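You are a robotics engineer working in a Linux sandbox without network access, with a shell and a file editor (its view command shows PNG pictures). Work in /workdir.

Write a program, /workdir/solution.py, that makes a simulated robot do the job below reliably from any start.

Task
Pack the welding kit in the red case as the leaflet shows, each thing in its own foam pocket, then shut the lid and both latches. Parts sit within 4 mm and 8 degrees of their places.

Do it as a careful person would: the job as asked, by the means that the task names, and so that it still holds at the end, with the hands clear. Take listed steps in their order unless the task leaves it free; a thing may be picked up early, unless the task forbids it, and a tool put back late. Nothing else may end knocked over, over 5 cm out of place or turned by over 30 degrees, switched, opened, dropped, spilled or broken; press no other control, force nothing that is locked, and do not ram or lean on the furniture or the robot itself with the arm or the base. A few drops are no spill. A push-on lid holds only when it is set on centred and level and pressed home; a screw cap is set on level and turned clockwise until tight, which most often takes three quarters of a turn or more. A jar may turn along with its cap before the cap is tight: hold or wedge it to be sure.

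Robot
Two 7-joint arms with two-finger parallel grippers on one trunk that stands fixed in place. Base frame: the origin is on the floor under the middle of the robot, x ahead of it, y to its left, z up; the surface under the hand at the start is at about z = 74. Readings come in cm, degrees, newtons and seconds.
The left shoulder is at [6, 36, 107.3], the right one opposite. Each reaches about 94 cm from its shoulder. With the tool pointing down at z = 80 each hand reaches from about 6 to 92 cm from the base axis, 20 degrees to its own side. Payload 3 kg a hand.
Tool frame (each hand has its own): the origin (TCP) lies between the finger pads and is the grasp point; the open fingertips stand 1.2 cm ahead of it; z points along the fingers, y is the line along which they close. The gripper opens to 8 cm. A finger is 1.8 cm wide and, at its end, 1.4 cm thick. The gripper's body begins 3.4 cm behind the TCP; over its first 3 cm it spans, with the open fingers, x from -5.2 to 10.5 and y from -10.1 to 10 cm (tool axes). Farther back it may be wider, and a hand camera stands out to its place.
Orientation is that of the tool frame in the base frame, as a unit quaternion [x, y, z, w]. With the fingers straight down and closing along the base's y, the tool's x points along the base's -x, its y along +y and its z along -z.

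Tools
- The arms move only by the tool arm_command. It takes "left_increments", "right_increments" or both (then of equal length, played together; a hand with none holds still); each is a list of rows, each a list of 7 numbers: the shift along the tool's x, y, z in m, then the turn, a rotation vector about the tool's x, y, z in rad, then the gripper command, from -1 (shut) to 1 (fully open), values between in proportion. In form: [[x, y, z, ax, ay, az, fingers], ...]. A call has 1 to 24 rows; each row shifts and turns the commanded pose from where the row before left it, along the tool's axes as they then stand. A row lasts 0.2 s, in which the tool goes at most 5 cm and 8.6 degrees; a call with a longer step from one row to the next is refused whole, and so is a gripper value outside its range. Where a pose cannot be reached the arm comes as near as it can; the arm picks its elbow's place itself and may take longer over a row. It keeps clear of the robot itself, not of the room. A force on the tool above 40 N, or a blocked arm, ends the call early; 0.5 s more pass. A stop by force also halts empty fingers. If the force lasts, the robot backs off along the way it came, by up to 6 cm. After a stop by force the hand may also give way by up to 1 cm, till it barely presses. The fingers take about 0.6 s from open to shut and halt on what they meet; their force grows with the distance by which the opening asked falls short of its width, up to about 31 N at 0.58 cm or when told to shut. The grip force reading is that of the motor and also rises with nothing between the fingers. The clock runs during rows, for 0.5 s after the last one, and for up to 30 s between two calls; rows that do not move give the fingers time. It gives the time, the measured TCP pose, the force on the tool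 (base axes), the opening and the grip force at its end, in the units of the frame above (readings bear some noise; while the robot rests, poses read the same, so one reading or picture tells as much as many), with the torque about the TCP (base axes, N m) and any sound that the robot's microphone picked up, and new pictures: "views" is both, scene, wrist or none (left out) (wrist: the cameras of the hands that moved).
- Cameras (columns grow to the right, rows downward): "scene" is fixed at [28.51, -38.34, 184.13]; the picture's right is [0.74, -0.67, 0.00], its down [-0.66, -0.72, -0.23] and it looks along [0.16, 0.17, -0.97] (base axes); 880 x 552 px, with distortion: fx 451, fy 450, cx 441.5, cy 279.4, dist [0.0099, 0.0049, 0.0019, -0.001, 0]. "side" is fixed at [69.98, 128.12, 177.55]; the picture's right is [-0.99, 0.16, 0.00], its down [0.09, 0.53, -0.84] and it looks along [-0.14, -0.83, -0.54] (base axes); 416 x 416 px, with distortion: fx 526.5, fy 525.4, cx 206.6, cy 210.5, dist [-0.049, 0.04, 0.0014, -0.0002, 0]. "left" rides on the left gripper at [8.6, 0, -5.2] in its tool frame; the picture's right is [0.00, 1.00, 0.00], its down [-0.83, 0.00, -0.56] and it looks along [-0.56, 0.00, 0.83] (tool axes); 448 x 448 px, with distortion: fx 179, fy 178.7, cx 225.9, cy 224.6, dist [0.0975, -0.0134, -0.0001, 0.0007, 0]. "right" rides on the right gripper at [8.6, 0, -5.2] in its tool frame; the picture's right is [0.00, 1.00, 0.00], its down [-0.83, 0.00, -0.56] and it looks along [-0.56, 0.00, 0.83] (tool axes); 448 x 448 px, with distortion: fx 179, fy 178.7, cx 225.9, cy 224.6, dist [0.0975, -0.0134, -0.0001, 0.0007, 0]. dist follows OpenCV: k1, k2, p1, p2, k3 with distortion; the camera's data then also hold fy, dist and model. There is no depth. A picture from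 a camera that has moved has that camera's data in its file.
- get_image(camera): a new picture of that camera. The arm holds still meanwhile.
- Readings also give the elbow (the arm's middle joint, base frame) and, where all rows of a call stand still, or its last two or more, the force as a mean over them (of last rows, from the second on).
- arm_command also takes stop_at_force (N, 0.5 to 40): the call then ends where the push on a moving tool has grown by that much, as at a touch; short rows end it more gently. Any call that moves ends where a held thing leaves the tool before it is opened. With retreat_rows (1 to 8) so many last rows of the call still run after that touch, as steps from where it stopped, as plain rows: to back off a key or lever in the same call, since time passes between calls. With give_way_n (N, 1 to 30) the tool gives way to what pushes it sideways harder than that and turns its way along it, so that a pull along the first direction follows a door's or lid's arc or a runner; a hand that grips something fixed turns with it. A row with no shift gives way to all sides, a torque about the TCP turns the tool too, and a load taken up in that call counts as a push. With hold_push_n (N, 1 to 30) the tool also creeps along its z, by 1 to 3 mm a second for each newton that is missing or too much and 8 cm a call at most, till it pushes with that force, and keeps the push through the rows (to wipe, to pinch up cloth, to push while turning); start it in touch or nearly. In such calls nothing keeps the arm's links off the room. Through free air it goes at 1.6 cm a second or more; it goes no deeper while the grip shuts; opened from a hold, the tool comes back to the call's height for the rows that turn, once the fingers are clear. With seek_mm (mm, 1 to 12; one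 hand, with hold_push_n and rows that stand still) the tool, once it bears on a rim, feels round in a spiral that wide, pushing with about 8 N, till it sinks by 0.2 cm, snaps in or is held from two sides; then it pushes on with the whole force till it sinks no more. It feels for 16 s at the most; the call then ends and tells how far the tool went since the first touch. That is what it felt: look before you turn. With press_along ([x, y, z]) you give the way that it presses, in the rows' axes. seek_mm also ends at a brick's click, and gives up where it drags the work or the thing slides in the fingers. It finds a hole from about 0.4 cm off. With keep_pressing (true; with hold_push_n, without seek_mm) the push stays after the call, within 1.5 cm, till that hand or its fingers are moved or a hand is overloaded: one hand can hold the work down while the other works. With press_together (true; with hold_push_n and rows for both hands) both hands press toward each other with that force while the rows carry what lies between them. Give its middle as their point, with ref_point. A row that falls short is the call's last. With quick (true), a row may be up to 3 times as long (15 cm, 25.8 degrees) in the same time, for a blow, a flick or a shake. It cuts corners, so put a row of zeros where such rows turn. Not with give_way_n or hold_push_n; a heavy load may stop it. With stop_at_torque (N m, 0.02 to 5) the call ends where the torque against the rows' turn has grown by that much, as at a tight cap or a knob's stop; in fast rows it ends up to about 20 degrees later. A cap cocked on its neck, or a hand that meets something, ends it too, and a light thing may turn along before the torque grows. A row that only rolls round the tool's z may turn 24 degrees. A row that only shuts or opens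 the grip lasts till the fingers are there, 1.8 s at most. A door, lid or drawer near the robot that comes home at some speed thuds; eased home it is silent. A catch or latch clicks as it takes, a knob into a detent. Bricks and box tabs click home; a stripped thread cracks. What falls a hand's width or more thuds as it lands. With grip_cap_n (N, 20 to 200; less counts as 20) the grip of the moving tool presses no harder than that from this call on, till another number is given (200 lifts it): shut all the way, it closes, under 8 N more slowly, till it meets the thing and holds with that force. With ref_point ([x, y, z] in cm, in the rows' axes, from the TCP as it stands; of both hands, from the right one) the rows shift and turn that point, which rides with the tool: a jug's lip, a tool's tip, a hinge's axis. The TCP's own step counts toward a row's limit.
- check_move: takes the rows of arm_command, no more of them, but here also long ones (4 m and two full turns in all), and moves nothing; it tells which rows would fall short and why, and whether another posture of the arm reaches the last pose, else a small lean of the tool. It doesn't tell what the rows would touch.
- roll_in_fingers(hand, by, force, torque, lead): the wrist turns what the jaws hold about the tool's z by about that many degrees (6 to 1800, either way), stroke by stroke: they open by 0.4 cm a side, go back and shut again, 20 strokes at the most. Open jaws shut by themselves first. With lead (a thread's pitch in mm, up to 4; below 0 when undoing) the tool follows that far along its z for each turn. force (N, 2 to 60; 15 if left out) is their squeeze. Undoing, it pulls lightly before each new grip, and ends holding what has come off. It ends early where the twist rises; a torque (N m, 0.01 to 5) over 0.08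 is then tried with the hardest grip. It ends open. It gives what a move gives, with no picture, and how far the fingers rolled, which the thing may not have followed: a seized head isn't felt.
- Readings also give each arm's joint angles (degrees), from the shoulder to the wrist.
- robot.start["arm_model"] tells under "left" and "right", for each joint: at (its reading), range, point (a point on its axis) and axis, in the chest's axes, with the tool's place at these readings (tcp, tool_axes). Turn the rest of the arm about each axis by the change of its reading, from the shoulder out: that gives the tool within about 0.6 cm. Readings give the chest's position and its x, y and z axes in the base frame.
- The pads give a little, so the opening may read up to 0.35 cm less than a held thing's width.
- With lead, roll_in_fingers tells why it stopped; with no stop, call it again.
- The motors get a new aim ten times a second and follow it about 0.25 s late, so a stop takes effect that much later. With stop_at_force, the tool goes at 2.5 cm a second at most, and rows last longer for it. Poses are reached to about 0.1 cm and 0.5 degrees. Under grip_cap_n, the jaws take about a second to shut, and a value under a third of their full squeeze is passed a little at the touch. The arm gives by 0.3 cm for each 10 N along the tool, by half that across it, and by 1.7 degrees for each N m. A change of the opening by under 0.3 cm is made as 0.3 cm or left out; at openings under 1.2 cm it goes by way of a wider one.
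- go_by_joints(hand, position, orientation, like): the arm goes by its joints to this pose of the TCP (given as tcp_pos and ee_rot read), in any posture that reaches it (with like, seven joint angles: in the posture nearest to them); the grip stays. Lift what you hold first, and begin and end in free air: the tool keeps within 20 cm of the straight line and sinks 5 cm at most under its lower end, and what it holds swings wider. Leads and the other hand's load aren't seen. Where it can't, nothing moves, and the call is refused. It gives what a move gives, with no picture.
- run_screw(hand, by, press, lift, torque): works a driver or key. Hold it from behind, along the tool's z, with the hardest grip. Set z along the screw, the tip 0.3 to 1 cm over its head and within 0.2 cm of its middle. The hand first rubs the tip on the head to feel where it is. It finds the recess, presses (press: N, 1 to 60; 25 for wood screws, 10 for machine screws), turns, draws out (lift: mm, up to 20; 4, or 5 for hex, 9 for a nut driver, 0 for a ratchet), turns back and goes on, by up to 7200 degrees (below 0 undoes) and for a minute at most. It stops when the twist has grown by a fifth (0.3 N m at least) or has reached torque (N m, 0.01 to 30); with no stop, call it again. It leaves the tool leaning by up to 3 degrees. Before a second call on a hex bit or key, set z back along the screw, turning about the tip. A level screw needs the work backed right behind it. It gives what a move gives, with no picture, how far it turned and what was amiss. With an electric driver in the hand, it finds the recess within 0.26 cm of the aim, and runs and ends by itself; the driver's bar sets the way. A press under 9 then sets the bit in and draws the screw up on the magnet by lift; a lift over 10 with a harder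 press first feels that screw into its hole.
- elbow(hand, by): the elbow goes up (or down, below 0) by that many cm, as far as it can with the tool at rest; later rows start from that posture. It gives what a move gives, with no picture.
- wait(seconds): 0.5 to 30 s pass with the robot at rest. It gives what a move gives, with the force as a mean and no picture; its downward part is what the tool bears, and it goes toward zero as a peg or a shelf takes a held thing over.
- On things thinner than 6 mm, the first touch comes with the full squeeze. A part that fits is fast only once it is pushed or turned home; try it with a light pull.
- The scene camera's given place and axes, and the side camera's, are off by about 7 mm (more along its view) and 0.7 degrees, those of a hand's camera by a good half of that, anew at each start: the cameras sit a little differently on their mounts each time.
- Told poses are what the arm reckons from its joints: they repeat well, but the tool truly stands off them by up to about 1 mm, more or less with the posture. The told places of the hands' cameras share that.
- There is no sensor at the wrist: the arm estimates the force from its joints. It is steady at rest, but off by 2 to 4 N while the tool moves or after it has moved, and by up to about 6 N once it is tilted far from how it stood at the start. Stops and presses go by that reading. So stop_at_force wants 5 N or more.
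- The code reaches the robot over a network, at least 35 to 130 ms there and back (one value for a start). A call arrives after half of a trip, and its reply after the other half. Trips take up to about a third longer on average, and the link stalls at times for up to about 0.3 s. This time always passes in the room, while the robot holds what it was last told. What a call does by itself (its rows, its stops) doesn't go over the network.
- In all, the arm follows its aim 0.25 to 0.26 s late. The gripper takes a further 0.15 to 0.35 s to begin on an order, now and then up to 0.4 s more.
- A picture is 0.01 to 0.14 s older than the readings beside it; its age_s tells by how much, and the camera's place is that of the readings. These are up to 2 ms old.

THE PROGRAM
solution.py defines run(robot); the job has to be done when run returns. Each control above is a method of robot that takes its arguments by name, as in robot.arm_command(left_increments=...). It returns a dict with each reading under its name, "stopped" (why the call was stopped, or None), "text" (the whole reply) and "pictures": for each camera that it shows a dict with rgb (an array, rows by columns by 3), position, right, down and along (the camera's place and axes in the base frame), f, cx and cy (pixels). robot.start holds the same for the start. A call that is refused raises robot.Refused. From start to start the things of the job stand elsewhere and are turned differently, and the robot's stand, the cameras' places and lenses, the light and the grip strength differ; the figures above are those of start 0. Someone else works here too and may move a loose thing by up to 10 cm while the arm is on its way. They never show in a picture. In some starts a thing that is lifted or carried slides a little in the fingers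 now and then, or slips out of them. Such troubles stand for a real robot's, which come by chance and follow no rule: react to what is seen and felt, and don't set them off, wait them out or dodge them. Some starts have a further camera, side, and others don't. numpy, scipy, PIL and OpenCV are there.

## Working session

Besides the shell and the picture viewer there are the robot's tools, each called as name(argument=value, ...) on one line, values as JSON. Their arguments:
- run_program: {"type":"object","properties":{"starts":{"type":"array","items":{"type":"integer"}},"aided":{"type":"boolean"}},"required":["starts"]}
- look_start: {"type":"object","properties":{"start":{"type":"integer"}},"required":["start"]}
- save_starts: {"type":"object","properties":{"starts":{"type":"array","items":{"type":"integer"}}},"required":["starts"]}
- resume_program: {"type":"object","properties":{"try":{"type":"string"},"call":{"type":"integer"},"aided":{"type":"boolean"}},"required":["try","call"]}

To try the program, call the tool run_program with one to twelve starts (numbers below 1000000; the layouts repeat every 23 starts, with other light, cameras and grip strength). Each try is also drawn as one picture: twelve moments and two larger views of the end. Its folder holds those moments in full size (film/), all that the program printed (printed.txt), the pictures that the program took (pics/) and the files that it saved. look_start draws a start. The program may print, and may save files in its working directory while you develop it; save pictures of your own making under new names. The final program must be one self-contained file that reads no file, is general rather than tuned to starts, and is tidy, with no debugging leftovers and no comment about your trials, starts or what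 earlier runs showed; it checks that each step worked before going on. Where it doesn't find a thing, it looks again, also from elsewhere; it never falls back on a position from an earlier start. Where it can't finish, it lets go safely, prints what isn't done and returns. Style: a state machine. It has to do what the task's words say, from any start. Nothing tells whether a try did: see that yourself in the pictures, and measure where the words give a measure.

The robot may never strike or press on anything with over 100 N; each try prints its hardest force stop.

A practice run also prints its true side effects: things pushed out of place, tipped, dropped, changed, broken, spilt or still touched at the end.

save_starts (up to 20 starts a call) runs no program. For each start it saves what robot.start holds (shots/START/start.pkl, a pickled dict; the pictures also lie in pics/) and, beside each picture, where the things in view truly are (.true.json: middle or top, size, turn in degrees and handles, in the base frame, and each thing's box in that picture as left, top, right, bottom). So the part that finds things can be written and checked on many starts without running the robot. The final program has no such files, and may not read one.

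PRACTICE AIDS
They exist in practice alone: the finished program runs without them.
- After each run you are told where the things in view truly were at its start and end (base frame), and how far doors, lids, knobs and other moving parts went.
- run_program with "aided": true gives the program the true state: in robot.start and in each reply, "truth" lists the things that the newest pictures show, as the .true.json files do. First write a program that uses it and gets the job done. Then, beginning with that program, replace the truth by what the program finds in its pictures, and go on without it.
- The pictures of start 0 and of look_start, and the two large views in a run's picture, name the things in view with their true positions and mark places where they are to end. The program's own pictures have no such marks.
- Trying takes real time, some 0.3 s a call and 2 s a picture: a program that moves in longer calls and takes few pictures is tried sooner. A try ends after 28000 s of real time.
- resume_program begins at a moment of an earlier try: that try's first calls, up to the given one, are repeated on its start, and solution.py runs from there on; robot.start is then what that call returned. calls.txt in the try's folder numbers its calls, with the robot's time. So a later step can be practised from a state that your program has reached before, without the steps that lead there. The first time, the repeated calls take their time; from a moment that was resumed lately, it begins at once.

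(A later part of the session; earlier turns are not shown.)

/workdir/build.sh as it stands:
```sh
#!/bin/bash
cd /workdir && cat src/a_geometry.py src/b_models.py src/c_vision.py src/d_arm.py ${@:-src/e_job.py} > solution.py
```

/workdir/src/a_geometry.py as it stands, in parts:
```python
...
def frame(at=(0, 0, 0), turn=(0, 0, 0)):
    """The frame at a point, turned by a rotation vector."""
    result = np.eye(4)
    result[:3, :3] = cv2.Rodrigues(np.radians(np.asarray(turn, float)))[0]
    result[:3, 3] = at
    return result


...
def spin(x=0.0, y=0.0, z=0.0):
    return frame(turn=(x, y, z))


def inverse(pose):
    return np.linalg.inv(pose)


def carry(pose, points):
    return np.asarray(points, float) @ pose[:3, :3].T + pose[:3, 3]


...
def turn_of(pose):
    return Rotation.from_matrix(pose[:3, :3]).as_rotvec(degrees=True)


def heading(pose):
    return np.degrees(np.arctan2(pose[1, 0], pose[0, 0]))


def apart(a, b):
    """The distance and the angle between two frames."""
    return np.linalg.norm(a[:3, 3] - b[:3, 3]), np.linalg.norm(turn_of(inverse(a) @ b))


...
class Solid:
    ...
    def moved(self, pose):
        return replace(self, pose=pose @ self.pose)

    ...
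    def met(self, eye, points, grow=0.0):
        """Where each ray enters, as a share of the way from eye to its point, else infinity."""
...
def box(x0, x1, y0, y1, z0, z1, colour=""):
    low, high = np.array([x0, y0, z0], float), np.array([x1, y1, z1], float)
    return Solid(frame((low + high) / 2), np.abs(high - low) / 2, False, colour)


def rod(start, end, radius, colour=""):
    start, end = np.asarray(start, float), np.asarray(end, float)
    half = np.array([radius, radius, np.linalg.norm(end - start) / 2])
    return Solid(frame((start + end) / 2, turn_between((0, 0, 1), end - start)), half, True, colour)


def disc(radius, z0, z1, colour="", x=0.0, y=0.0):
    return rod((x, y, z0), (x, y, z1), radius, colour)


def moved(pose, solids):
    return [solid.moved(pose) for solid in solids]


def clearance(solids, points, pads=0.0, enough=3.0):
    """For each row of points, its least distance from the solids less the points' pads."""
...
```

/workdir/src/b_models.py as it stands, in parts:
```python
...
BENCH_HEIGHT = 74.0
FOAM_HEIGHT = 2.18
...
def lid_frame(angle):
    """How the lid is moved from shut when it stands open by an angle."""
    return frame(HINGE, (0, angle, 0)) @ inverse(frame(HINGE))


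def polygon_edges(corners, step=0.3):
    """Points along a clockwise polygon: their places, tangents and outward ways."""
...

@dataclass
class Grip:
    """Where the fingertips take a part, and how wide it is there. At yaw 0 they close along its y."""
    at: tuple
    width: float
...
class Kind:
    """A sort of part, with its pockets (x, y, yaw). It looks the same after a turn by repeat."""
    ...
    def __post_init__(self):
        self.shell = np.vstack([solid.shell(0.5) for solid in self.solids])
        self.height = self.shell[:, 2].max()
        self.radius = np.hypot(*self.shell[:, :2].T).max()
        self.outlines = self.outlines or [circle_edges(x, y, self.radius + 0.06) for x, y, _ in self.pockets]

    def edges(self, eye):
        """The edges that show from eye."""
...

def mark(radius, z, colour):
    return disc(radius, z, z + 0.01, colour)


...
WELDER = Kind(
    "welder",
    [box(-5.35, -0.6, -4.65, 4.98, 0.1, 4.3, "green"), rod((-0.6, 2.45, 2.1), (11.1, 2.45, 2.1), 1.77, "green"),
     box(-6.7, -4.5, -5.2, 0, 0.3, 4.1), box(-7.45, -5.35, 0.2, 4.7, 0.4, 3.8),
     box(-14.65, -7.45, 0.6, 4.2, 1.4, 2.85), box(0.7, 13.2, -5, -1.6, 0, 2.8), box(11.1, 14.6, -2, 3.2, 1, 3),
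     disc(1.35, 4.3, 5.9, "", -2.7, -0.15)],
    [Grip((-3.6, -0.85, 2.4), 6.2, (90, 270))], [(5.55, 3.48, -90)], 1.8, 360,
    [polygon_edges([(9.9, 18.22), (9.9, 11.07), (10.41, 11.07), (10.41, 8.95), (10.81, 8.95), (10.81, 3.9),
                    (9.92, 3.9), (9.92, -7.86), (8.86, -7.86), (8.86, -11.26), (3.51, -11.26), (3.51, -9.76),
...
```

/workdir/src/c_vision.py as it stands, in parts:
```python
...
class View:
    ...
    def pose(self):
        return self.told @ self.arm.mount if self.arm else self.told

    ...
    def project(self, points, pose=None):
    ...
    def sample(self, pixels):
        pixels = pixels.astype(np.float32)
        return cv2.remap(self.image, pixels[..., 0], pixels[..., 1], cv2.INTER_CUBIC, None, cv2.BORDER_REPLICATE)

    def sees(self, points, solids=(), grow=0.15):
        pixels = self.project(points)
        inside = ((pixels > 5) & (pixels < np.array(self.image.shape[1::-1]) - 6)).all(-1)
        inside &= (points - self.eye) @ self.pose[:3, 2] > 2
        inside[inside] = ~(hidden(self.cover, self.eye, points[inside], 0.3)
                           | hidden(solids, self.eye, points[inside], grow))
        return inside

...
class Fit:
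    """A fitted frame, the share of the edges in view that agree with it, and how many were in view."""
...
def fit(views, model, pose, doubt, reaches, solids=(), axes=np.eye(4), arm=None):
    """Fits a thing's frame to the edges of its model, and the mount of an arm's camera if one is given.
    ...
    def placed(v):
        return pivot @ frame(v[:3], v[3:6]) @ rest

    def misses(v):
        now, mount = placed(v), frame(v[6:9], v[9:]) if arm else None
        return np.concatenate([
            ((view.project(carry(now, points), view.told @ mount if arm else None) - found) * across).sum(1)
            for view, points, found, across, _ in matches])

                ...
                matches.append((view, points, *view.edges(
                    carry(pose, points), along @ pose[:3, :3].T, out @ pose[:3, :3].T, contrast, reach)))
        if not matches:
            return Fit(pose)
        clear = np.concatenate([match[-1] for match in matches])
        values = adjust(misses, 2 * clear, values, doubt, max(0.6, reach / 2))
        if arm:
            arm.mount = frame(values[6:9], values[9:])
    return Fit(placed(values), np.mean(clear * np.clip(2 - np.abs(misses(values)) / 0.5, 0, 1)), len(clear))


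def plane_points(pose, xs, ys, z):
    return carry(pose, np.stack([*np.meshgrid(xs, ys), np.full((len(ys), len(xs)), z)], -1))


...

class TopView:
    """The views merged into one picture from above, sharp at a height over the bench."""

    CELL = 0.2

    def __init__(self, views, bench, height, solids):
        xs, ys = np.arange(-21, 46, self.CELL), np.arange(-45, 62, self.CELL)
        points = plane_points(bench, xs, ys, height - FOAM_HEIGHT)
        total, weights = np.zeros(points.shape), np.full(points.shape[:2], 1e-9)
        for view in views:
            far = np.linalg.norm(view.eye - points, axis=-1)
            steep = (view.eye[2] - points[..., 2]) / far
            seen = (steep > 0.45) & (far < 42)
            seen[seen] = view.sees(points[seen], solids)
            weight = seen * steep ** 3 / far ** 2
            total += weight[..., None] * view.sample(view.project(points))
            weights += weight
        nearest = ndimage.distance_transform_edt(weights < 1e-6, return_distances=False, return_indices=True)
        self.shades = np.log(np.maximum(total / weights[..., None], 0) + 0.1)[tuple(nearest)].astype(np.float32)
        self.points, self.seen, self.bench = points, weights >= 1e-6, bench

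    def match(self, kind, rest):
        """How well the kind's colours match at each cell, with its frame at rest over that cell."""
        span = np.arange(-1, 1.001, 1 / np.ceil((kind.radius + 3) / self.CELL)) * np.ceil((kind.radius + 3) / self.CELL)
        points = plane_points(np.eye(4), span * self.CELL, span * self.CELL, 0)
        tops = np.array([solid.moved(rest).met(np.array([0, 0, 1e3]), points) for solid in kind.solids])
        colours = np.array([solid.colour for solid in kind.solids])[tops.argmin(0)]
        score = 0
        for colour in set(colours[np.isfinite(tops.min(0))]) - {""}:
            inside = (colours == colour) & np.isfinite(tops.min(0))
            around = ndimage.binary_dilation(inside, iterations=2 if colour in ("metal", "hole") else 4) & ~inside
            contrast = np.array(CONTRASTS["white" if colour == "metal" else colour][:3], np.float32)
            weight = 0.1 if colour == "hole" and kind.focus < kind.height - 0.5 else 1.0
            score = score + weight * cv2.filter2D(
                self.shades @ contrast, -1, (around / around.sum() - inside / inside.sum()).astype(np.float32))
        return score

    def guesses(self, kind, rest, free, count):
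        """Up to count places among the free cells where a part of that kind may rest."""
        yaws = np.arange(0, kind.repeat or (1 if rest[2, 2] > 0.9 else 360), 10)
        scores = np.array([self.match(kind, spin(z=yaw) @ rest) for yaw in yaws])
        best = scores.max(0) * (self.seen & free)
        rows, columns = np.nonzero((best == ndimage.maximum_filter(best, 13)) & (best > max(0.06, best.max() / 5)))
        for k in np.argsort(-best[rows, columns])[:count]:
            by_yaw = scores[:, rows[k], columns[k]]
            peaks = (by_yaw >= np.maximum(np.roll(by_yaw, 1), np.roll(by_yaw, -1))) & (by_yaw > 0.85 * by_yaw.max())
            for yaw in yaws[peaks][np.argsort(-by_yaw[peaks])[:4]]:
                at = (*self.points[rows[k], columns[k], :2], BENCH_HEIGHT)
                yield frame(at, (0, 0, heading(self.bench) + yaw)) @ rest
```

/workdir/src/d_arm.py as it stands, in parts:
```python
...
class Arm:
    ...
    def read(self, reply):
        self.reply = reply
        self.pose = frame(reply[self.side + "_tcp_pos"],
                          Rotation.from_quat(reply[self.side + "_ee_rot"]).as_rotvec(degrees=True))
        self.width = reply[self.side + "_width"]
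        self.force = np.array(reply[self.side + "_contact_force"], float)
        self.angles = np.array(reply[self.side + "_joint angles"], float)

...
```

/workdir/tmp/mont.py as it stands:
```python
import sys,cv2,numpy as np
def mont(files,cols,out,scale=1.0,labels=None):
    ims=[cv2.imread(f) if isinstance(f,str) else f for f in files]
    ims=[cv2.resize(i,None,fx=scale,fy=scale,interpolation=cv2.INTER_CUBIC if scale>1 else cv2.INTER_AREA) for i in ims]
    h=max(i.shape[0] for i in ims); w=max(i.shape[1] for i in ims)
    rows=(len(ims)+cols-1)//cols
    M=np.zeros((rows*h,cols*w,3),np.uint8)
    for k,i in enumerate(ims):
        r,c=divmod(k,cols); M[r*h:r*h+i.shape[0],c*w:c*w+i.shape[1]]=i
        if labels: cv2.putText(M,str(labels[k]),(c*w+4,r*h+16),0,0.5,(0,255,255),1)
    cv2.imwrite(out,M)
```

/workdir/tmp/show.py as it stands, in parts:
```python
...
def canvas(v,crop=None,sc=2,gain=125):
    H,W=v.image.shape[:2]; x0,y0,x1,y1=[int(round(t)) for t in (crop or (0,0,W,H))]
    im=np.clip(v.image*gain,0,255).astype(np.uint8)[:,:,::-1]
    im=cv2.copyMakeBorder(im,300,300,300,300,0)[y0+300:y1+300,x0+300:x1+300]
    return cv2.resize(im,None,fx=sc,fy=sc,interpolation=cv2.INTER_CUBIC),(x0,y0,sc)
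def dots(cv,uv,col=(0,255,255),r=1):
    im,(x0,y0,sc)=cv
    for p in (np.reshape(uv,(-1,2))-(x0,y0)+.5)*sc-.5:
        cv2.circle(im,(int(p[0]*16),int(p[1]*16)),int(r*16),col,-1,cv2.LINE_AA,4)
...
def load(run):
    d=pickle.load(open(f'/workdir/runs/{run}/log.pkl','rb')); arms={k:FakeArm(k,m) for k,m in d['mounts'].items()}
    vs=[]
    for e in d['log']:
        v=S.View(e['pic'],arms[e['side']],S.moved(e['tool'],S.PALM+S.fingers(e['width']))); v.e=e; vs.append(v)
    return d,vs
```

```bash
cd /workdir && cat > tmp/t10.py <<'E'
import sys; sys.path.insert(0,'/workdir/tmp')
from show import *
np.set_printoptions(suppress=True,precision=2)
P={'010_start12':dict(blue=(16.7,34.5),yellow=(-17.6,-17.8),green=(-4,-38.3),wood=(-9.5,38.7),dark=(-17,33.8),white=(7,-23.3),bench=(-10,-28),red=(0,-19.9),flex=(-3.5,-32.6),plate=(13,-39.5)),
'010_start20':dict(blue=(26.3,32.5),yellow=(-18,-14.7),green=(-9,-38),wood=(-9.5,38.7),dark=(1.5,35.2),orange=(14.7,-25.9),bench=(-10,-28),shade=(21,-14),markshade=(24.5,-13))}
for run in P:
    d,vs=load(run); case=d['case']; vs=vs[15:]
    solids=S.moved(case,S.FURNITURE+S.TRAY+S.moved(S.lid_frame(105),S.LID))
    T=S.TopView(vs,case,1.3,solids)
    for k,(u,v) in P[run].items():
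        c=T.shades[int((v+45)/.2),int((u+21)/.2)]; ch=c-c.mean()
        print(k,np.exp(c)-.1,ch,np.linalg.norm(ch).round(2),np.degrees(np.arctan2(np.sqrt(3)*(ch[1]-ch[2]),2*ch[0]-ch[1]-ch[2])).round())
E
python3 tmp/t10.py
```

```text
blue [0.38 0.53 1.14] [-0.41 -0.14  0.54] 0.69 -136.0
yellow [1.02 0.81 0.23] [ 0.48  0.27 -0.74] 0.92 51.0
green [0.15 1.09 0.38] [-0.74  0.82 -0.08] 1.11 145.0
wood [1.28 0.98 0.65] [ 0.29  0.04 -0.32] 0.43 36.0
dark [0.45 0.45 0.48] [-0.02 -0.02  0.04] 0.04 -119.0
white [1.78 1.78 1.8 ] [-0.   -0.    0.01] 0.01 -109.0
bench [1.04 1.07 1.1 ] [-0.02 -0.    0.02] 0.03 -149.0
red [0.43 0.37 0.37] [ 0.09 -0.04 -0.04] 0.11 1.0
flex [0.38 0.38 0.39] [-0.   -0.01  0.01] 0.02 -103.0
plate [1.08 1.06 1.09] [ 0.   -0.01  0.01] 0.01 -72.0
blue [0.31 0.45 1.03] [-0.43 -0.14  0.57] 0.73 -136.0
yellow [0.92 0.75 0.36] [ 0.33  0.14 -0.47] 0.59 47.0
green [0.16 1.16 0.37] [-0.73  0.85 -0.13] 1.13 142.0
wood [1.38 1.05 0.7 ] [ 0.29  0.04 -0.33] 0.44 36.0
dark [0.25 0.25 0.26] [-0.01 -0.01  0.02] 0.02 -120.0
orange [1.88 0.89 0.46] [ 0.65 -0.04 -0.61] 0.9 27.0
bench [0.98 0.99 0.99] [-0.01  0.    0.01] 0.01 -157.0
shade [0.43 0.4  0.38] [ 0.05 -0.   -0.05] 0.07 28.0
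markshade [0.73 0.64 0.59] [ 0.1  -0.01 -0.09] 0.13 24.0
```

```bash
cd /workdir && cat >> tmp/show.py <<'E'
def overlay(v,kind,pose,size=420,gain=125,pad=12,solids=()):
    e=kind.edges(S.carry(S.inverse(pose),v.eye)); P=S.carry(pose,e[0]); ok=v.sees(P,solids)
    if not ok.any(): return np.zeros((size,size,3),np.uint8)
    P=P[ok]; uv=v.project(P); f,a,c=v.edges(P,e[1][ok]@pose[:3,:3].T,e[2][ok]@pose[:3,:3].T,e[3][ok],1.5)
    m=(uv.min(0)+uv.max(0))/2; h=round(np.ptp(uv,axis=0).max()/2+pad); m=m.round(); cv=canvas(v,(m[0]-h,m[1]-h,m[0]+h,m[1]+h),size/2/h,gain)
    good=c*np.clip(2-np.abs(((f-uv)*a).sum(1))/.5,0,1)>.5
    dots(cv,uv[good],(255,255,0),1); dots(cv,uv[~good],(0,0,255),1); return cv[0][:size,:size]
E
cat > tmp/t11.py <<'E'
import sys; sys.path.insert(0,'/workdir/tmp')
from show import *
np.set_printoptions(suppress=True,precision=2)
d,vs=load('012_start3'); T=[t for t in vs[13].e['truth'] if 'weld' in t['name']][0]; print(T)
g=S.frame((*T['centre'][:2],74),(0,0,T['yaw'])); V=[vs[i] for i in (12,13,14,15,16,17,18,19,20)]
f=S.fit(V,S.WELDER.edges,g,(.5,.5,.03,.3,.3,8),(5,3,2,1.5)); print(f.agreement,f.pose[:3,3],S.heading(f.pose))
mont([overlay(v,S.WELDER,f.pose,560) for v in V[:1]+V[2:7]],3,'tmp/m.png')
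E
python3 tmp/t11.py
```

```text
{'name': 'finished welder with tied flex', 'centre': [52.7, -43.5, 76.9], 'size': [29.2, 10.4, 5.8], 'yaw': 179.0, 'tilt': 0, 'foot_top_z': [74.0, 79.9]}
0.5326604554965321 [ 52.59 -43.44  73.89] 179.2281301018537
```

View /workdir/tmp/m.png

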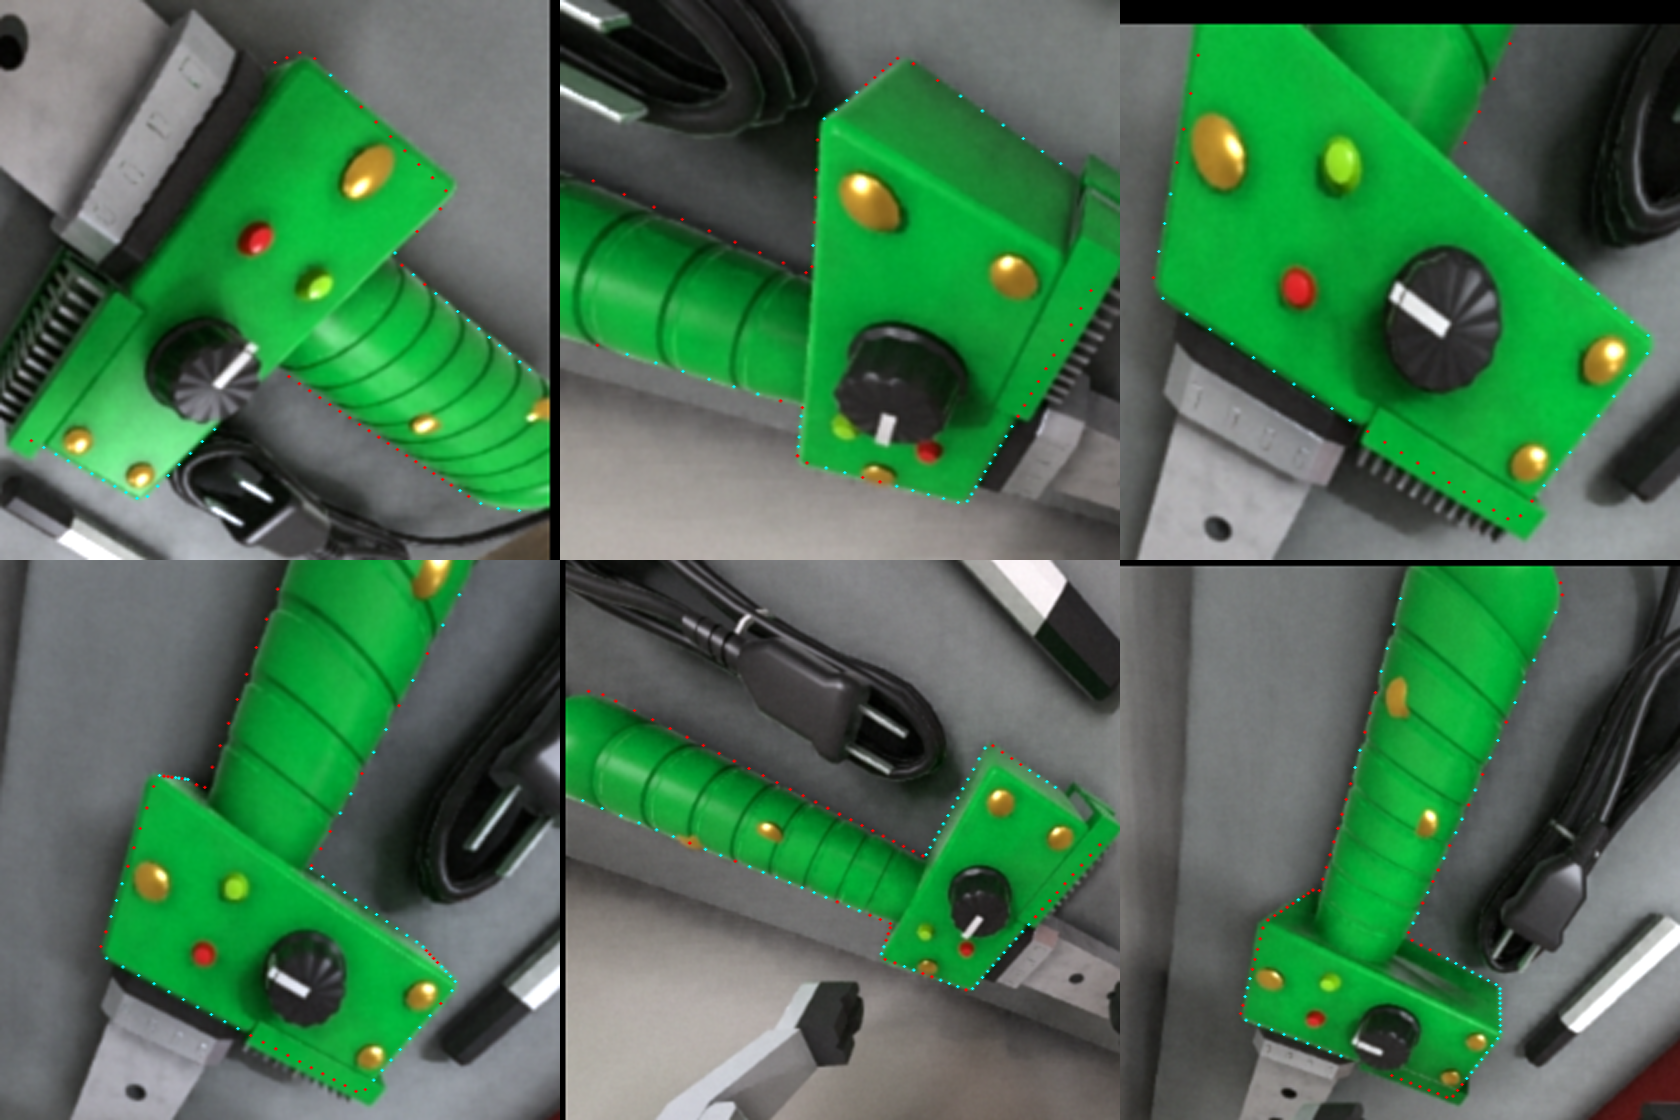

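```bash
cd /workdir && cat > tmp/dims2.py <<'E'
import sys; sys.path.insert(0,'/workdir/tmp')
from show import *
from scipy.spatial import cKDTree
np.set_printoptions(suppress=True,precision=3,linewidth=170)
def refine(build,p0,sets,doubt=0.15,pd=(.5,.5,.001,.01,.01,8),reaches=(3,2.5,2,1.5,1.5)):
    p=np.array(p0,float); poses=[g for _,g in sets]; n=len(p)
    for reach in reaches:
        K=build(*p); J=[];R=[];W=[]
        for si,((V,_),pose) in enumerate(zip(sets,poses)):
            for v in V:
                eye=S.carry(S.inverse(pose),v.eye); e=K.edges(eye); ok=v.sees(S.carry(pose,e[0]))
                if ok.sum()<3: continue
                e=[c[ok] for c in e]; P=S.carry(pose,e[0]); f,a,c=v.edges(P,e[1]@pose[:3,:3].T,e[2]@pose[:3,:3].T,e[3],reach)
                r=((v.project(P)-f)*a).sum(1); j=np.zeros((len(r),n+6*len(sets)))
                for k in range(n):
                    q=p.copy(); q[k]+=1e-3; e2=build(*q).edges(eye)[0]; dd,ix=cKDTree(e2).query(e[0])
                    j[:,k]=np.where(dd<.004,((v.project(S.carry(pose,e2[ix]))-v.project(P))*a).sum(1)/1e-3,0)
                for k in range(6):
                    x=np.eye(6)[k]*1e-3; j[:,n+6*si+k]=((v.project(S.carry(pose@S.frame(x[:3],x[3:]),e[0]))-v.project(P))*a).sum(1)/1e-3
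                J.append(j);R.append(r);W.append(c/(1+(r/max(.7,reach/2))**2)**2)
        J=np.vstack(J);R=np.concatenate(R);W=np.concatenate(W)
        D=np.r_[np.ones(n)*doubt,np.tile(pd,len(sets))]; x0=np.r_[p-p0,np.zeros(6*len(sets))]
        x=-np.linalg.solve((J.T*W)@J+np.diag(D**-2.),(J.T*W)@R+x0/D**2); p+=x[:n]
        poses=[g@S.frame(x[n+6*i:n+6*i+3],x[n+6*i+3:n+6*i+6]) for i,g in enumerate(poses)]
    print('params',p.round(2).tolist(),'good',np.mean(np.abs(R)<.7).round(2))
    for (V,g),q in zip(sets,poses): print('  pose',(S.inverse(g)@q)[:3,3],S.turn_of(S.inverse(g)@q))
    return build(*p),poses
def K(solids): 
    k=S.Kind.__new__(S.Kind); k.solids=solids; k.radius=3; return k
E
cat > tmp/t11.py <<'E'
from dims2 import *
sets=[]
for run,idx in (('012_start3',range(12,21)),('010_start12',(24,25,26,27)),('010_start20',range(24,28))):
    d,vs=load(run); V=[vs[i] for i in idx if i<len(vs)]; T=[t for v in V for t in v.e['truth'] if 'weld' in t['name']][0]
    g=S.frame((*T['centre'][:2],74),(0,0,T['yaw'])); sets.append((V,g))
def build(x0,y1,y0,z1,z0,hy,hz,hr,hx,cx0,cy0,cy1,cz,px,py0,py1,pz0,pz1,h1,h2,hr2,hy2,kx,ky,kr):
    return K([S.box(x0,-.6,y0,y1,z0,z1,'green'),S.rod((-.6,hy,hz),(hx,hy2,hz),hr,'green'),S.box(cx0,-4.5,cy0,cy1,.3,cz,'green'),S.box(-6.7,cx0,-5.2,0,.6,3.7),
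      S.box(-7.45,-5.35,.2,4.7,.4,3.8),S.box(px,-7.45,py0,py1,pz0,pz1,'metal'),S.disc(hr2,pz1,pz1+.01,'hole',h1,2.4),S.disc(hr2,pz1,pz1+.01,'hole',h2,2.4),
      S.box(0.7,13.2,-5,-1.6,0,2.8),S.disc(kr,4.3,5.9,'',kx,ky)])
k,poses=refine(build,[-5.35,4.98,-4.65,4.3,.1,2.45,2.1,1.72,11.1,-5.6,-5.2,0,4.35,-14.65,.6,4.2,1.4,2.85,-12.9,-10.4,.4,2.45,-2.7,-.15,1.35],sets,reaches=(5,4,3,2.5,2,1.5,1.5))
V=sets[0][0]
mont([overlay(v,k,poses[0],560) for v in V[:1]+V[2:6]]+[overlay(sets[1][0][3],k,poses[1],560)],3,'tmp/m.png')
E
cd tmp && time python3 t11.py; ls
```

```text
params [-5.31, 5.01, -4.73, 4.13, 0.13, 2.36, 2.15, 1.69, 11.1, -5.67, -5.24, -0.06, 4.2, -14.55, 0.69, 4.19, 1.23, 2.98, -12.95, -10.36, 0.36, 2.34, -2.7, -0.15, 1.35] good 0.7
  pose [ 0.082  0.03  -0.   ] [-0.009 -0.012  0.604]
  pose [-0.121  0.167  0.   ] [ 0.003  0.001 -0.009]
  pose [-0.103  0.099 -0.   ] [-0.     0.    -0.354]
a.png
b.png
c.png
case0.json
dims.py
dims2.py
foamcal.py
foamfit.py
geo.py
layouts.pkl
layouts.py
m.png
m2.png
mont.py
ov.py
plotlay.py
show.py
src_old1
t1.py
t10.py
t11.py
t2.py
t3.py
t4.py
t5.py
t6.py
t7.py
t8.py
t9.py
v12r.npy
v12r2.npy
real	0m12.943s
user	0m13.402s
sys	0m0.263s
```

```bash
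cd /workdir && ls -la tmp/tmp 2>/dev/null; sed -i "s#'tmp/m.png'#'/workdir/tmp/m.png'#" tmp/t11.py && cd tmp && python3 t11.py >/dev/null
```

```text
(no output)
```

View /workdir/tmp/m.png

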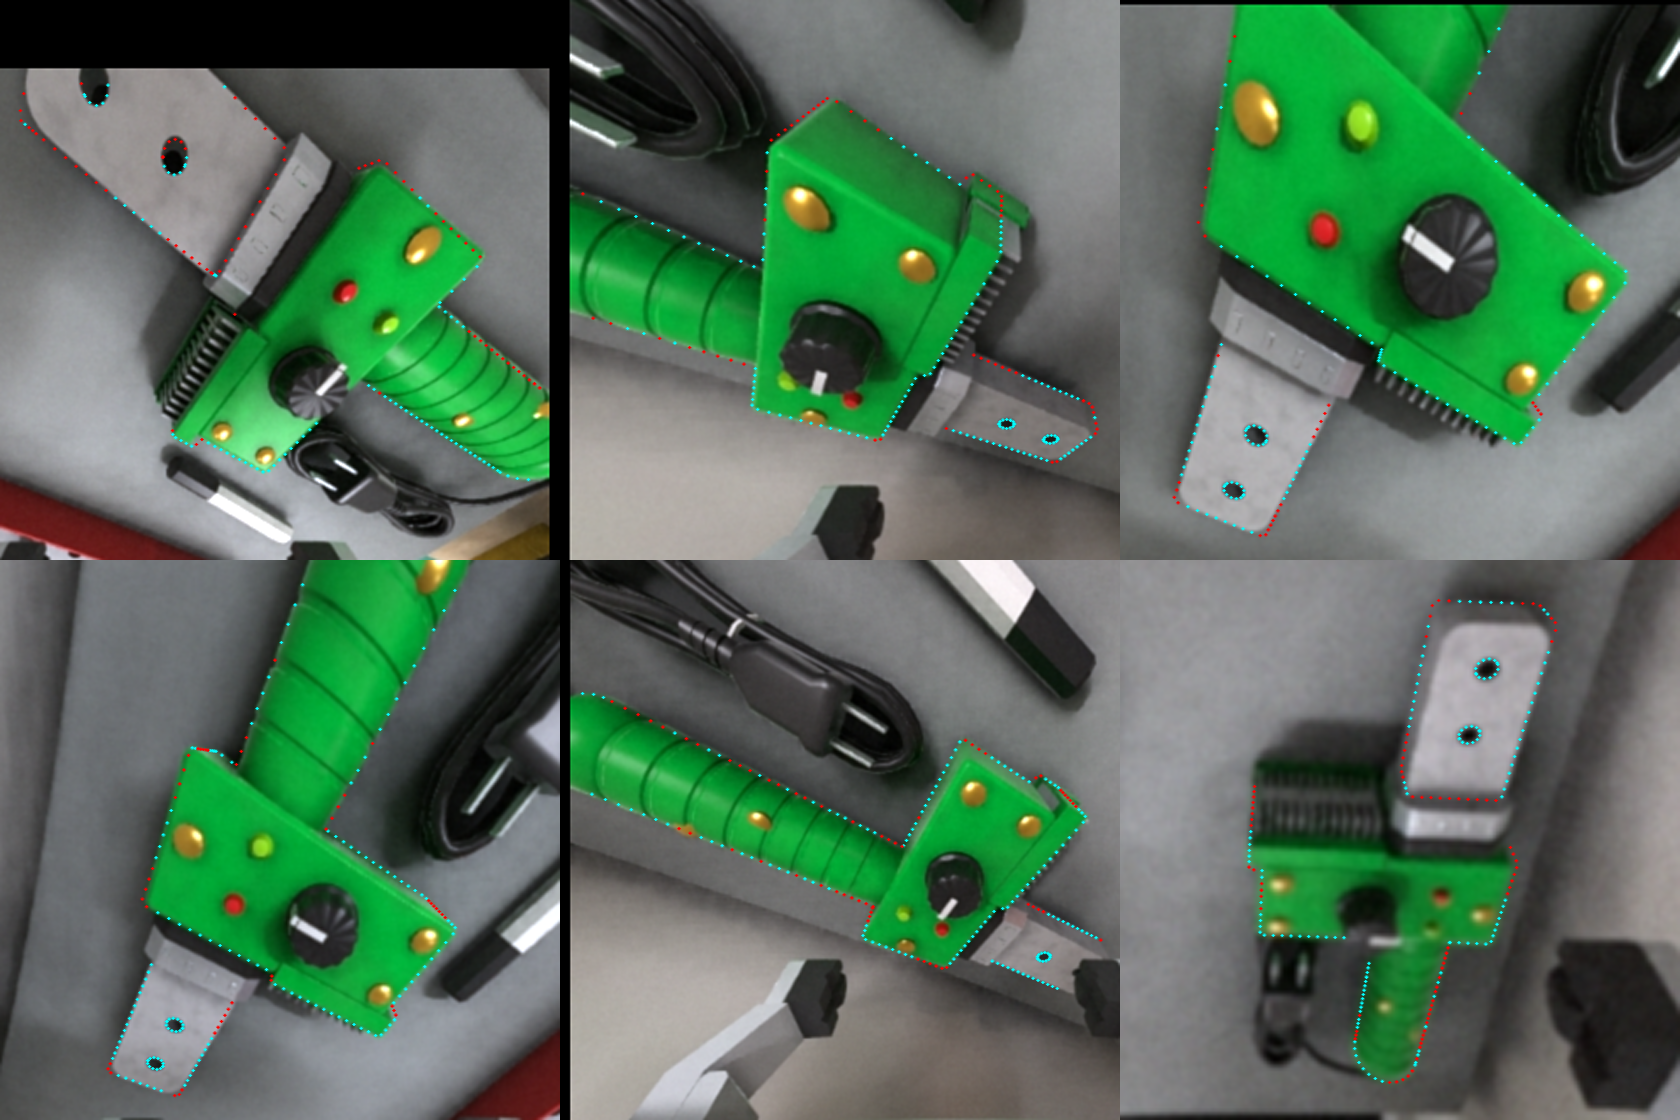

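```bash
cd /workdir && python3 - <<'E'
p='src/b_models.py'
s=open(p).read()
a=s.index('    [box(-5.35, -0.6'); b=s.index('    [polygon_edges([(9.9, 18.22)')
s=s[:a]+'''    [box(-5.31, -0.6, -4.73, 5.01, 0.1, 4.15, "green"), rod((-0.6, 2.35, 2.15), (11.1, 2.35, 2.15), 1.69, "green"),
     box(-5.67, -4.5, -5.24, -0.06, 3.9, 4.2, "green"), box(-6.7, -4.5, -5.24, 0, 0, 3.7),
     box(-7.45, -5.31, 0.2, 4.7, 0.4, 3.8), box(-14.55, -7.45, 0.69, 4.19, 1.25, 2.97, "metal"),
     mark(0.36, 2.97, "hole", -12.95, 2.4), mark(0.36, 2.97, "hole", -10.36, 2.4),
     box(0.7, 13.2, -5, -1.6, 0, 2.8), box(11.1, 14.6, -2, 3.2, 1, 3), disc(1.35, 4.15, 5.9, "", -2.7, -0.15)],
    [Grip((-3.6, -0.85, 2.4), 6.2, (90, 270))], [(5.6, 3.48, -90)], 1.8, 360,
'''+s[b:]
s=s.replace('''def mark(radius, z, colour):
    return disc(radius, z, z + 0.01, colour)''','''def mark(radius, z, colour, x=0.0, y=0.0):
    return disc(radius, z, z + 0.01, colour, x, y)''')
s=s.replace('''

@dataclass
class Grip:''','''HUES = {"blue": (-136, 30), "yellow": (50, 14), "orange": (26, 13), "green": (143, 30), "wood": (36, 14)}


@dataclass
class Grip:''')
open(p,'w').write(s)
p='src/c_vision.py'
s=open(p).read()
s=s.replace('''    return Fit(placed(values), np.mean(clear * np.clip(2 - np.abs(misses(values)) / 0.5, 0, 1)), len(clear))
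''','''    slack = np.concatenate([0.3 + 0.025 * view.focal[0] / np.linalg.norm(carry(pose, points) - view.eye, axis=1)
                            for view, points, *_ in matches])
    return Fit(placed(values), np.mean(clear * np.clip(2 - np.abs(misses(values)) / slack, 0, 1)), len(clear))
''')
s=s[:s.index('class TopView')]
s+='''class TopView:
    """The views merged into one picture from above, sharp at a height over the bench."""

    CELL = 0.2

    def __init__(self, views, bench, height, solids):
        xs, ys = np.arange(-21.2, 46, self.CELL), np.arange(-45, 58, self.CELL)
        points = plane_points(bench, xs, ys, height - FOAM_HEIGHT)
        total, weights = np.zeros(points.shape), np.full(points.shape[:2], 1e-9)
        for view in views:
            far = np.linalg.norm(view.eye - points, axis=-1)
            steep = (view.eye[2] - points[..., 2]) / far
            seen = (steep > 0.45) & (far < 42)
            seen[seen] = view.sees(points[seen], solids)
            weight = seen * steep ** 3 / far ** 2
            total += weight[..., None] * view.sample(view.project(points))
            weights += weight
        self.points, self.seen, self.yaw = points, weights > 1e-6, heading(bench)
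        nearest = ndimage.distance_transform_edt(~self.seen, return_distances=False, return_indices=True)
        shades = np.log(np.maximum(total / weights[..., None], 0) + 0.1)[tuple(nearest)].astype(np.float32)
        self.light = shades.mean(-1)
        self.tint = (shades - self.light[..., None]) @ np.exp(np.radians([0, 120, 240]) * 1j)

    def showing(self, colour):
        """How strongly each cell shows a colour."""
        if colour in HUES:
            hue, spread_of_hue = HUES[colour]
            off = np.angle(self.tint * np.exp(-1j * np.radians(hue)), deg=True)
            return np.minimum(np.abs(self.tint), 0.7) * np.exp(-(off / spread_of_hue) ** 2)
        return self.light * (-1 if colour in ("dark", "hole") else 1) - 0.5 * np.abs(self.tint)

    def match(self, kind, rest):
        """How well the kind's colours match at each cell, with its frame at rest over that cell."""
        cells = int((kind.radius + 3) / self.CELL)
        points = plane_points(np.eye(4), *[np.arange(-cells, cells + 1) * self.CELL] * 2, 0)
        tops = np.array([solid.moved(rest).met(np.array([0, 0, 1e3]), points) for solid in kind.solids])
        colours = np.where(np.isfinite(tops.min(0)), np.array([s.colour for s in kind.solids])[tops.argmin(0)], "")
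        scores = []
        for colour in [solid.colour for solid in kind.solids if solid.colour][:2]:
            inside = colours == colour
            if inside.any() and (colour != "hole" or kind.focus > 3):
                around = ndimage.binary_dilation(inside, iterations=2 if kind.radius < 1.5 else 4) & ~inside
                scores.append(cv2.filter2D(self.showing(colour).astype(np.float32), -1,
                                           (inside / inside.sum() - around / around.sum()).astype(np.float32)))
        return np.prod(np.maximum(scores, 0), axis=0) ** (1 / len(scores))

    def guesses(self, kind, rest, free, count):
        """Frames in which a part of that kind may rest, at up to count places among the free cells."""
        yaws = np.arange(0, kind.repeat or (1 if rest[2, 2] > 0.9 else 360), 10)
        scores = np.array([self.match(kind, spin(z=yaw) @ rest) for yaw in yaws])
        best = scores.max(0) * (self.seen & free)
        rows, columns = np.nonzero((best == ndimage.maximum_filter(best, 13)) & (best > 0.02))
        for k in np.argsort(-best[rows, columns])[:count]:
            by_yaw = scores[:, rows[k], columns[k]]
            peaks = (by_yaw >= np.maximum(np.roll(by_yaw, 1), np.roll(by_yaw, -1))) & (by_yaw > 0.85 * by_yaw.max())
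            for yaw in yaws[peaks][np.argsort(-by_yaw[peaks])[:4]]:
                yield frame((*self.points[rows[k], columns[k], :2], BENCH_HEIGHT), (0, 0, self.yaw + yaw)) @ rest
'''
s=s.replace('''for colour in [solid.colour for solid in kind.solids if solid.colour][:2]:''','''for colour in kind.colours:''').replace('''if inside.any() and (colour != "hole" or kind.focus > 3):''','if inside.any():')
open(p,'w').write(s)
p='src/b_models.py'
s=open(p).read()
s=s.replace('''        self.radius = np''','''        self.colours = {solid.colour for solid in self.solids} - {""}
        self.colours -= {"hole", "metal"} if self.colours & {"dark", "green"} else set()
        self.radius = np''')
open(p,'w').write(s)
E
cat > tmp/t9.py <<'E'
import sys; sys.path.insert(0,'/workdir/tmp')
from show import *
import time
np.set_printoptions(suppress=True,precision=2)
for run in sys.argv[1:]:
    d,vs=load(run); case=d['case']; vs=vs[15:]
    truth={(t['name'],tuple(t['centre'])):t for v in vs for t in v.e['truth'] or []}
    solids=S.moved(case,S.FURNITURE+S.TRAY+S.moved(S.lid_frame(105),S.LID))
    t0=time.time(); tops={h:S.TopView(vs,case,h,solids) for h in (1.3,3.3)}; print(time.time()-t0)
    taken=[S.box(-12.5,12.5,-20,20,-3,0).moved(case)]; parts=[]
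    for group in [[S.WELDER],[S.BLOCK],[S.TAPE],[S.FOOT],[S.KEY],[S.MARKER],[S.COUPLER],S.CUPS+S.NOSES,[S.BOLT]]:
      top=tops[group[0].focus]; free=S.clearance(taken,(top.points*(1,1,0)+(0,0,75))[...,None,:])>0.8
      t0=time.time(); out=[]
      for kind in group:
        for g in top.guesses(kind,np.eye(4),free,3*sum(len(k.pockets) for k in group)//len(group)+len(group)+1):
            near=[v for v in vs if np.linalg.norm(v.eye-g[:3,3])<32]
            f=S.fit(near,kind.edges,g,(.5,.5,.03,.3,.3,8),(5,3,2,1.5),solids+parts)
            tt=min(truth.values(),key=lambda t:np.linalg.norm(np.array(t['centre'][:2])-f.pose[:2,3])); e=f.pose[:2,3]-tt['centre'][:2]
            out.append((f.agreement*f.count/(f.count+20),f"   {f.agreement:.2f} n{f.count} {kind.name} {S.carry(S.inverse(case),f.pose[:3,3])[:2].round(1)} {S.heading(f.pose):.0f} moved {S.apart(g,f.pose)[0]:.2f} "+(f"{tt['name'][:14]} {e} {tt['yaw']}" if np.abs(e).max()<1.5 else ''),kind,f))
      out.sort(key=lambda o:-o[0]); print(round(time.time()-t0,1),len(out)); n=0; acc=[]
      for s,txt,kind,f in out:
          if any(S.apart(f.pose,p)[0]<2 for p in acc): continue
          if s>.5: acc.append(f.pose); taken+=S.moved(f.pose,kind.solids); parts+=S.moved(f.pose,kind.solids); print(txt)
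          elif n<2: n+=1; print('      --',txt)
E
./build.sh /dev/null; python3 tmp/t9.py 010_start12 010_start20
```

```text
3.852235794067383
2.7 5
      --    0.23 n512 welder [  1.5 -35.8] 179 moved 0.52 finished welde [0.2  0.16] 177.0
      --    0.15 n235 welder [ -6.  -40.5] -1 moved 0.45 
0.3 2
   0.90 n232 wooden block [-10.5  38.5] 0 moved 0.28 
      --    0.32 n80 wooden block [31.  25.4] 9 moved 0.60 
2.5 15
   0.75 n175 tape measure [-17.6 -15.9] -111 moved 0.35 yellow tape me [0.06 0.01] -111.0
      --    0.16 n147 tape measure [-21.3 -14.6] 167 moved 0.18 
      --    0.11 n175 tape measure [-18.7 -18.8] 159 moved 0.05 
1.6 9
   0.83 n320 stand foot [16.7 36.4] 83 moved 0.13 blue stand foo [ 0.02 -0.08] -97.0
   0.80 n256 stand foot [ 8.1 28.7] 117 moved 0.15 blue stand foo [ 0.04 -0.04] 117.0
      --    0.33 n314 stand foot [16.4 33.9] 83 moved 0.38 
      --    0.27 n304 stand foot [16.1 32.1] 82 moved 0.58 
1.0 6
      --    0.29 n70 key [ 29.7 -26.7] 2 moved 0.73 
      --    0.17 n88 key [35.7 26.4] -0 moved 0.56 
1.1 6
   0.63 n182 marker [  9.1 -23.7] -104 moved 0.31 pipe marker [ 0.12 -0.02] -103.0
      --    0.22 n96 marker [-19.6   2.8] -10 moved 0.06 
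      --    0.20 n75 marker [-21.1   8.1] -113 moved 0.14 
0.8 8
   0.93 n340 coupler [ 7.5 43.6] -1 moved 0.08 white trial co [-0.01 -0.05] 6.0
   0.96 n176 coupler [21.7 46.3] 3 moved 0.12 white trial co [-0.03 -0.12] -166.0
      --    0.23 n440 coupler [-0.3 26.6] -1 moved 0.10 small cup die [ 0.16 -0.14] -43.0
      --    0.23 n169 coupler [ -0.9 -32.2] -0 moved 0.07 
6.7 60
   0.90 n493 small nose die [ 0.1 35.8] 14 moved 0.13 small nose die [ 0.01 -0.13] -76.0
   0.86 n590 small cup die [-0.3 26.6] -1 moved 0.35 small cup die [ 0.1  -0.11] -43.0
   0.89 n209 medium nose die [-17.   23.8] -3 moved 0.23 medium nose di [ 0.02 -0.1 ] -57.0
   0.87 n265 large nose die [-17.   31.9] -10 moved 0.07 large nose die [ 0.04 -0.17] -77.0
      --    0.39 n139 small nose die [ -9.6 -32. ] 6 moved 0.38 
      --    0.36 n193 small cup die [ -9.6 -32. ] -2 moved 0.19 
1.8 11
   0.79 n170 bolt [-17.2  42.3] -4 moved 0.08 die bolt [ 0.09 -0.08] 171.0
   0.70 n482 bolt [ 4.6 35.8] 9 moved 0.05 die bolt [ 0.06 -0.03] -108.0
   0.68 n481 bolt [-6.7 24.6] -4 moved 0.14 die bolt [ 0.07 -0.08] -143.0
      --    0.36 n172 bolt [ -0.8 -31.5] 0 moved 0.08 
      --    0.33 n164 bolt [ -4.9 -31.6] -4 moved 0.25 
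3.8134472370147705
2.5 5
   0.67 n357 welder [ -3.8 -35.5] 180 moved 0.52 finished welde [ 0.14 -0.11] 180.0
      --    0.27 n187 welder [-10.  -40.2] -1 moved 0.29 
      --    0.12 n401 welder [  2.2 -35.3] 9 moved 0.39 
0.4 2
   0.94 n232 wooden block [-10.5  38.6] 0 moved 0.26 
      --    0.30 n82 wooden block [31.4 25.5] 10 moved 0.49 
2.4 15
   0.71 n168 tape measure [-18.  -15.9] 8 moved 0.50 yellow tape me [0.07 0.01] 8.0
      --    0.10 n94 tape measure [-21.3 -13.1] 63 moved 0.13 
      --    0.09 n155 tape measure [-18.4 -12.1] 5 moved 0.19 
1.2 9
   0.93 n182 stand foot [25.6 30.5] 67 moved 0.20 blue stand foo [ 0.03 -0.16] -113.0
      --    0.32 n192 stand foot [27.4 34.5] 67 moved 0.35 
      --    0.30 n167 stand foot [23.9 26.5] 67 moved 0.33 
1.4 5
   0.59 n282 key [ 14.7 -25.9] -90 moved 0.28 
      --    0.13 n144 key [25.6 26.2] 70 moved 0.16 
      --    0.05 n210 key [-14.5  36.4] 171 moved 0.30 
0.9 5
      --    0.41 n42 marker [ -3.9 -35.4] -91 moved 0.36 finished welde [ 0.05 -0.  ] 180.0
      --    0.30 n57 marker [ -8.2 -35.4] 95 moved 0.20 
0.9 8
   0.86 n440 coupler [14.4 34.8] 7 moved 0.09 white trial co [-0.08 -0.11] -25.0
   0.78 n100 coupler [-18.6  18.9] 1 moved 0.09 white trial co [-0.02 -0.18] -114.0
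      --    0.22 n474 coupler [-2.3 24.8] -6 moved 0.14 small cup die [ 0.1  -0.13] 16.0
      --    0.18 n87 coupler [-21.2 -16.8] 0 moved 0.24 
10.4 60
   0.89 n472 medium nose die [-8.2 30. ] 8 moved 0.25 medium nose di [-0.05 -0.16] -79.0
   0.92 n247 small nose die [-1.6 45. ] 1 moved 0.44 small nose die [ 0.05 -0.13] 77.0
   0.87 n675 large cup die [ 1.5 33.2] 1 moved 0.12 large cup die [-0.03 -0.19] 146.0
   0.84 n624 small cup die [-2.4 24.7] 4 moved 0.40 small cup die [ 0.01 -0.18] 16.0
      --    0.55 n51 small nose die [12.8 17.5] 0 moved 0.67 
      --    0.53 n41 small cup die [12.8 17.3] 0 moved 0.58 
1.4 11
   0.71 n252 bolt [-14.3  22.9] -6 moved 0.13 die bolt [ 0.02 -0.14] -123.0
   0.59 n380 bolt [-13.3  32.8] 5 moved 0.12 die bolt [-0.   -0.12] 139.0
   0.62 n123 bolt [-17.2  -1.8] 4 moved 0.03 die bolt [0.04 0.  ] -66.0
      --    0.35 n61 bolt [-13.8 -34.7] 0 moved 0.09 
      --    0.24 n82 bolt [-10.1 -34.7] 0 moved 0.14 
```

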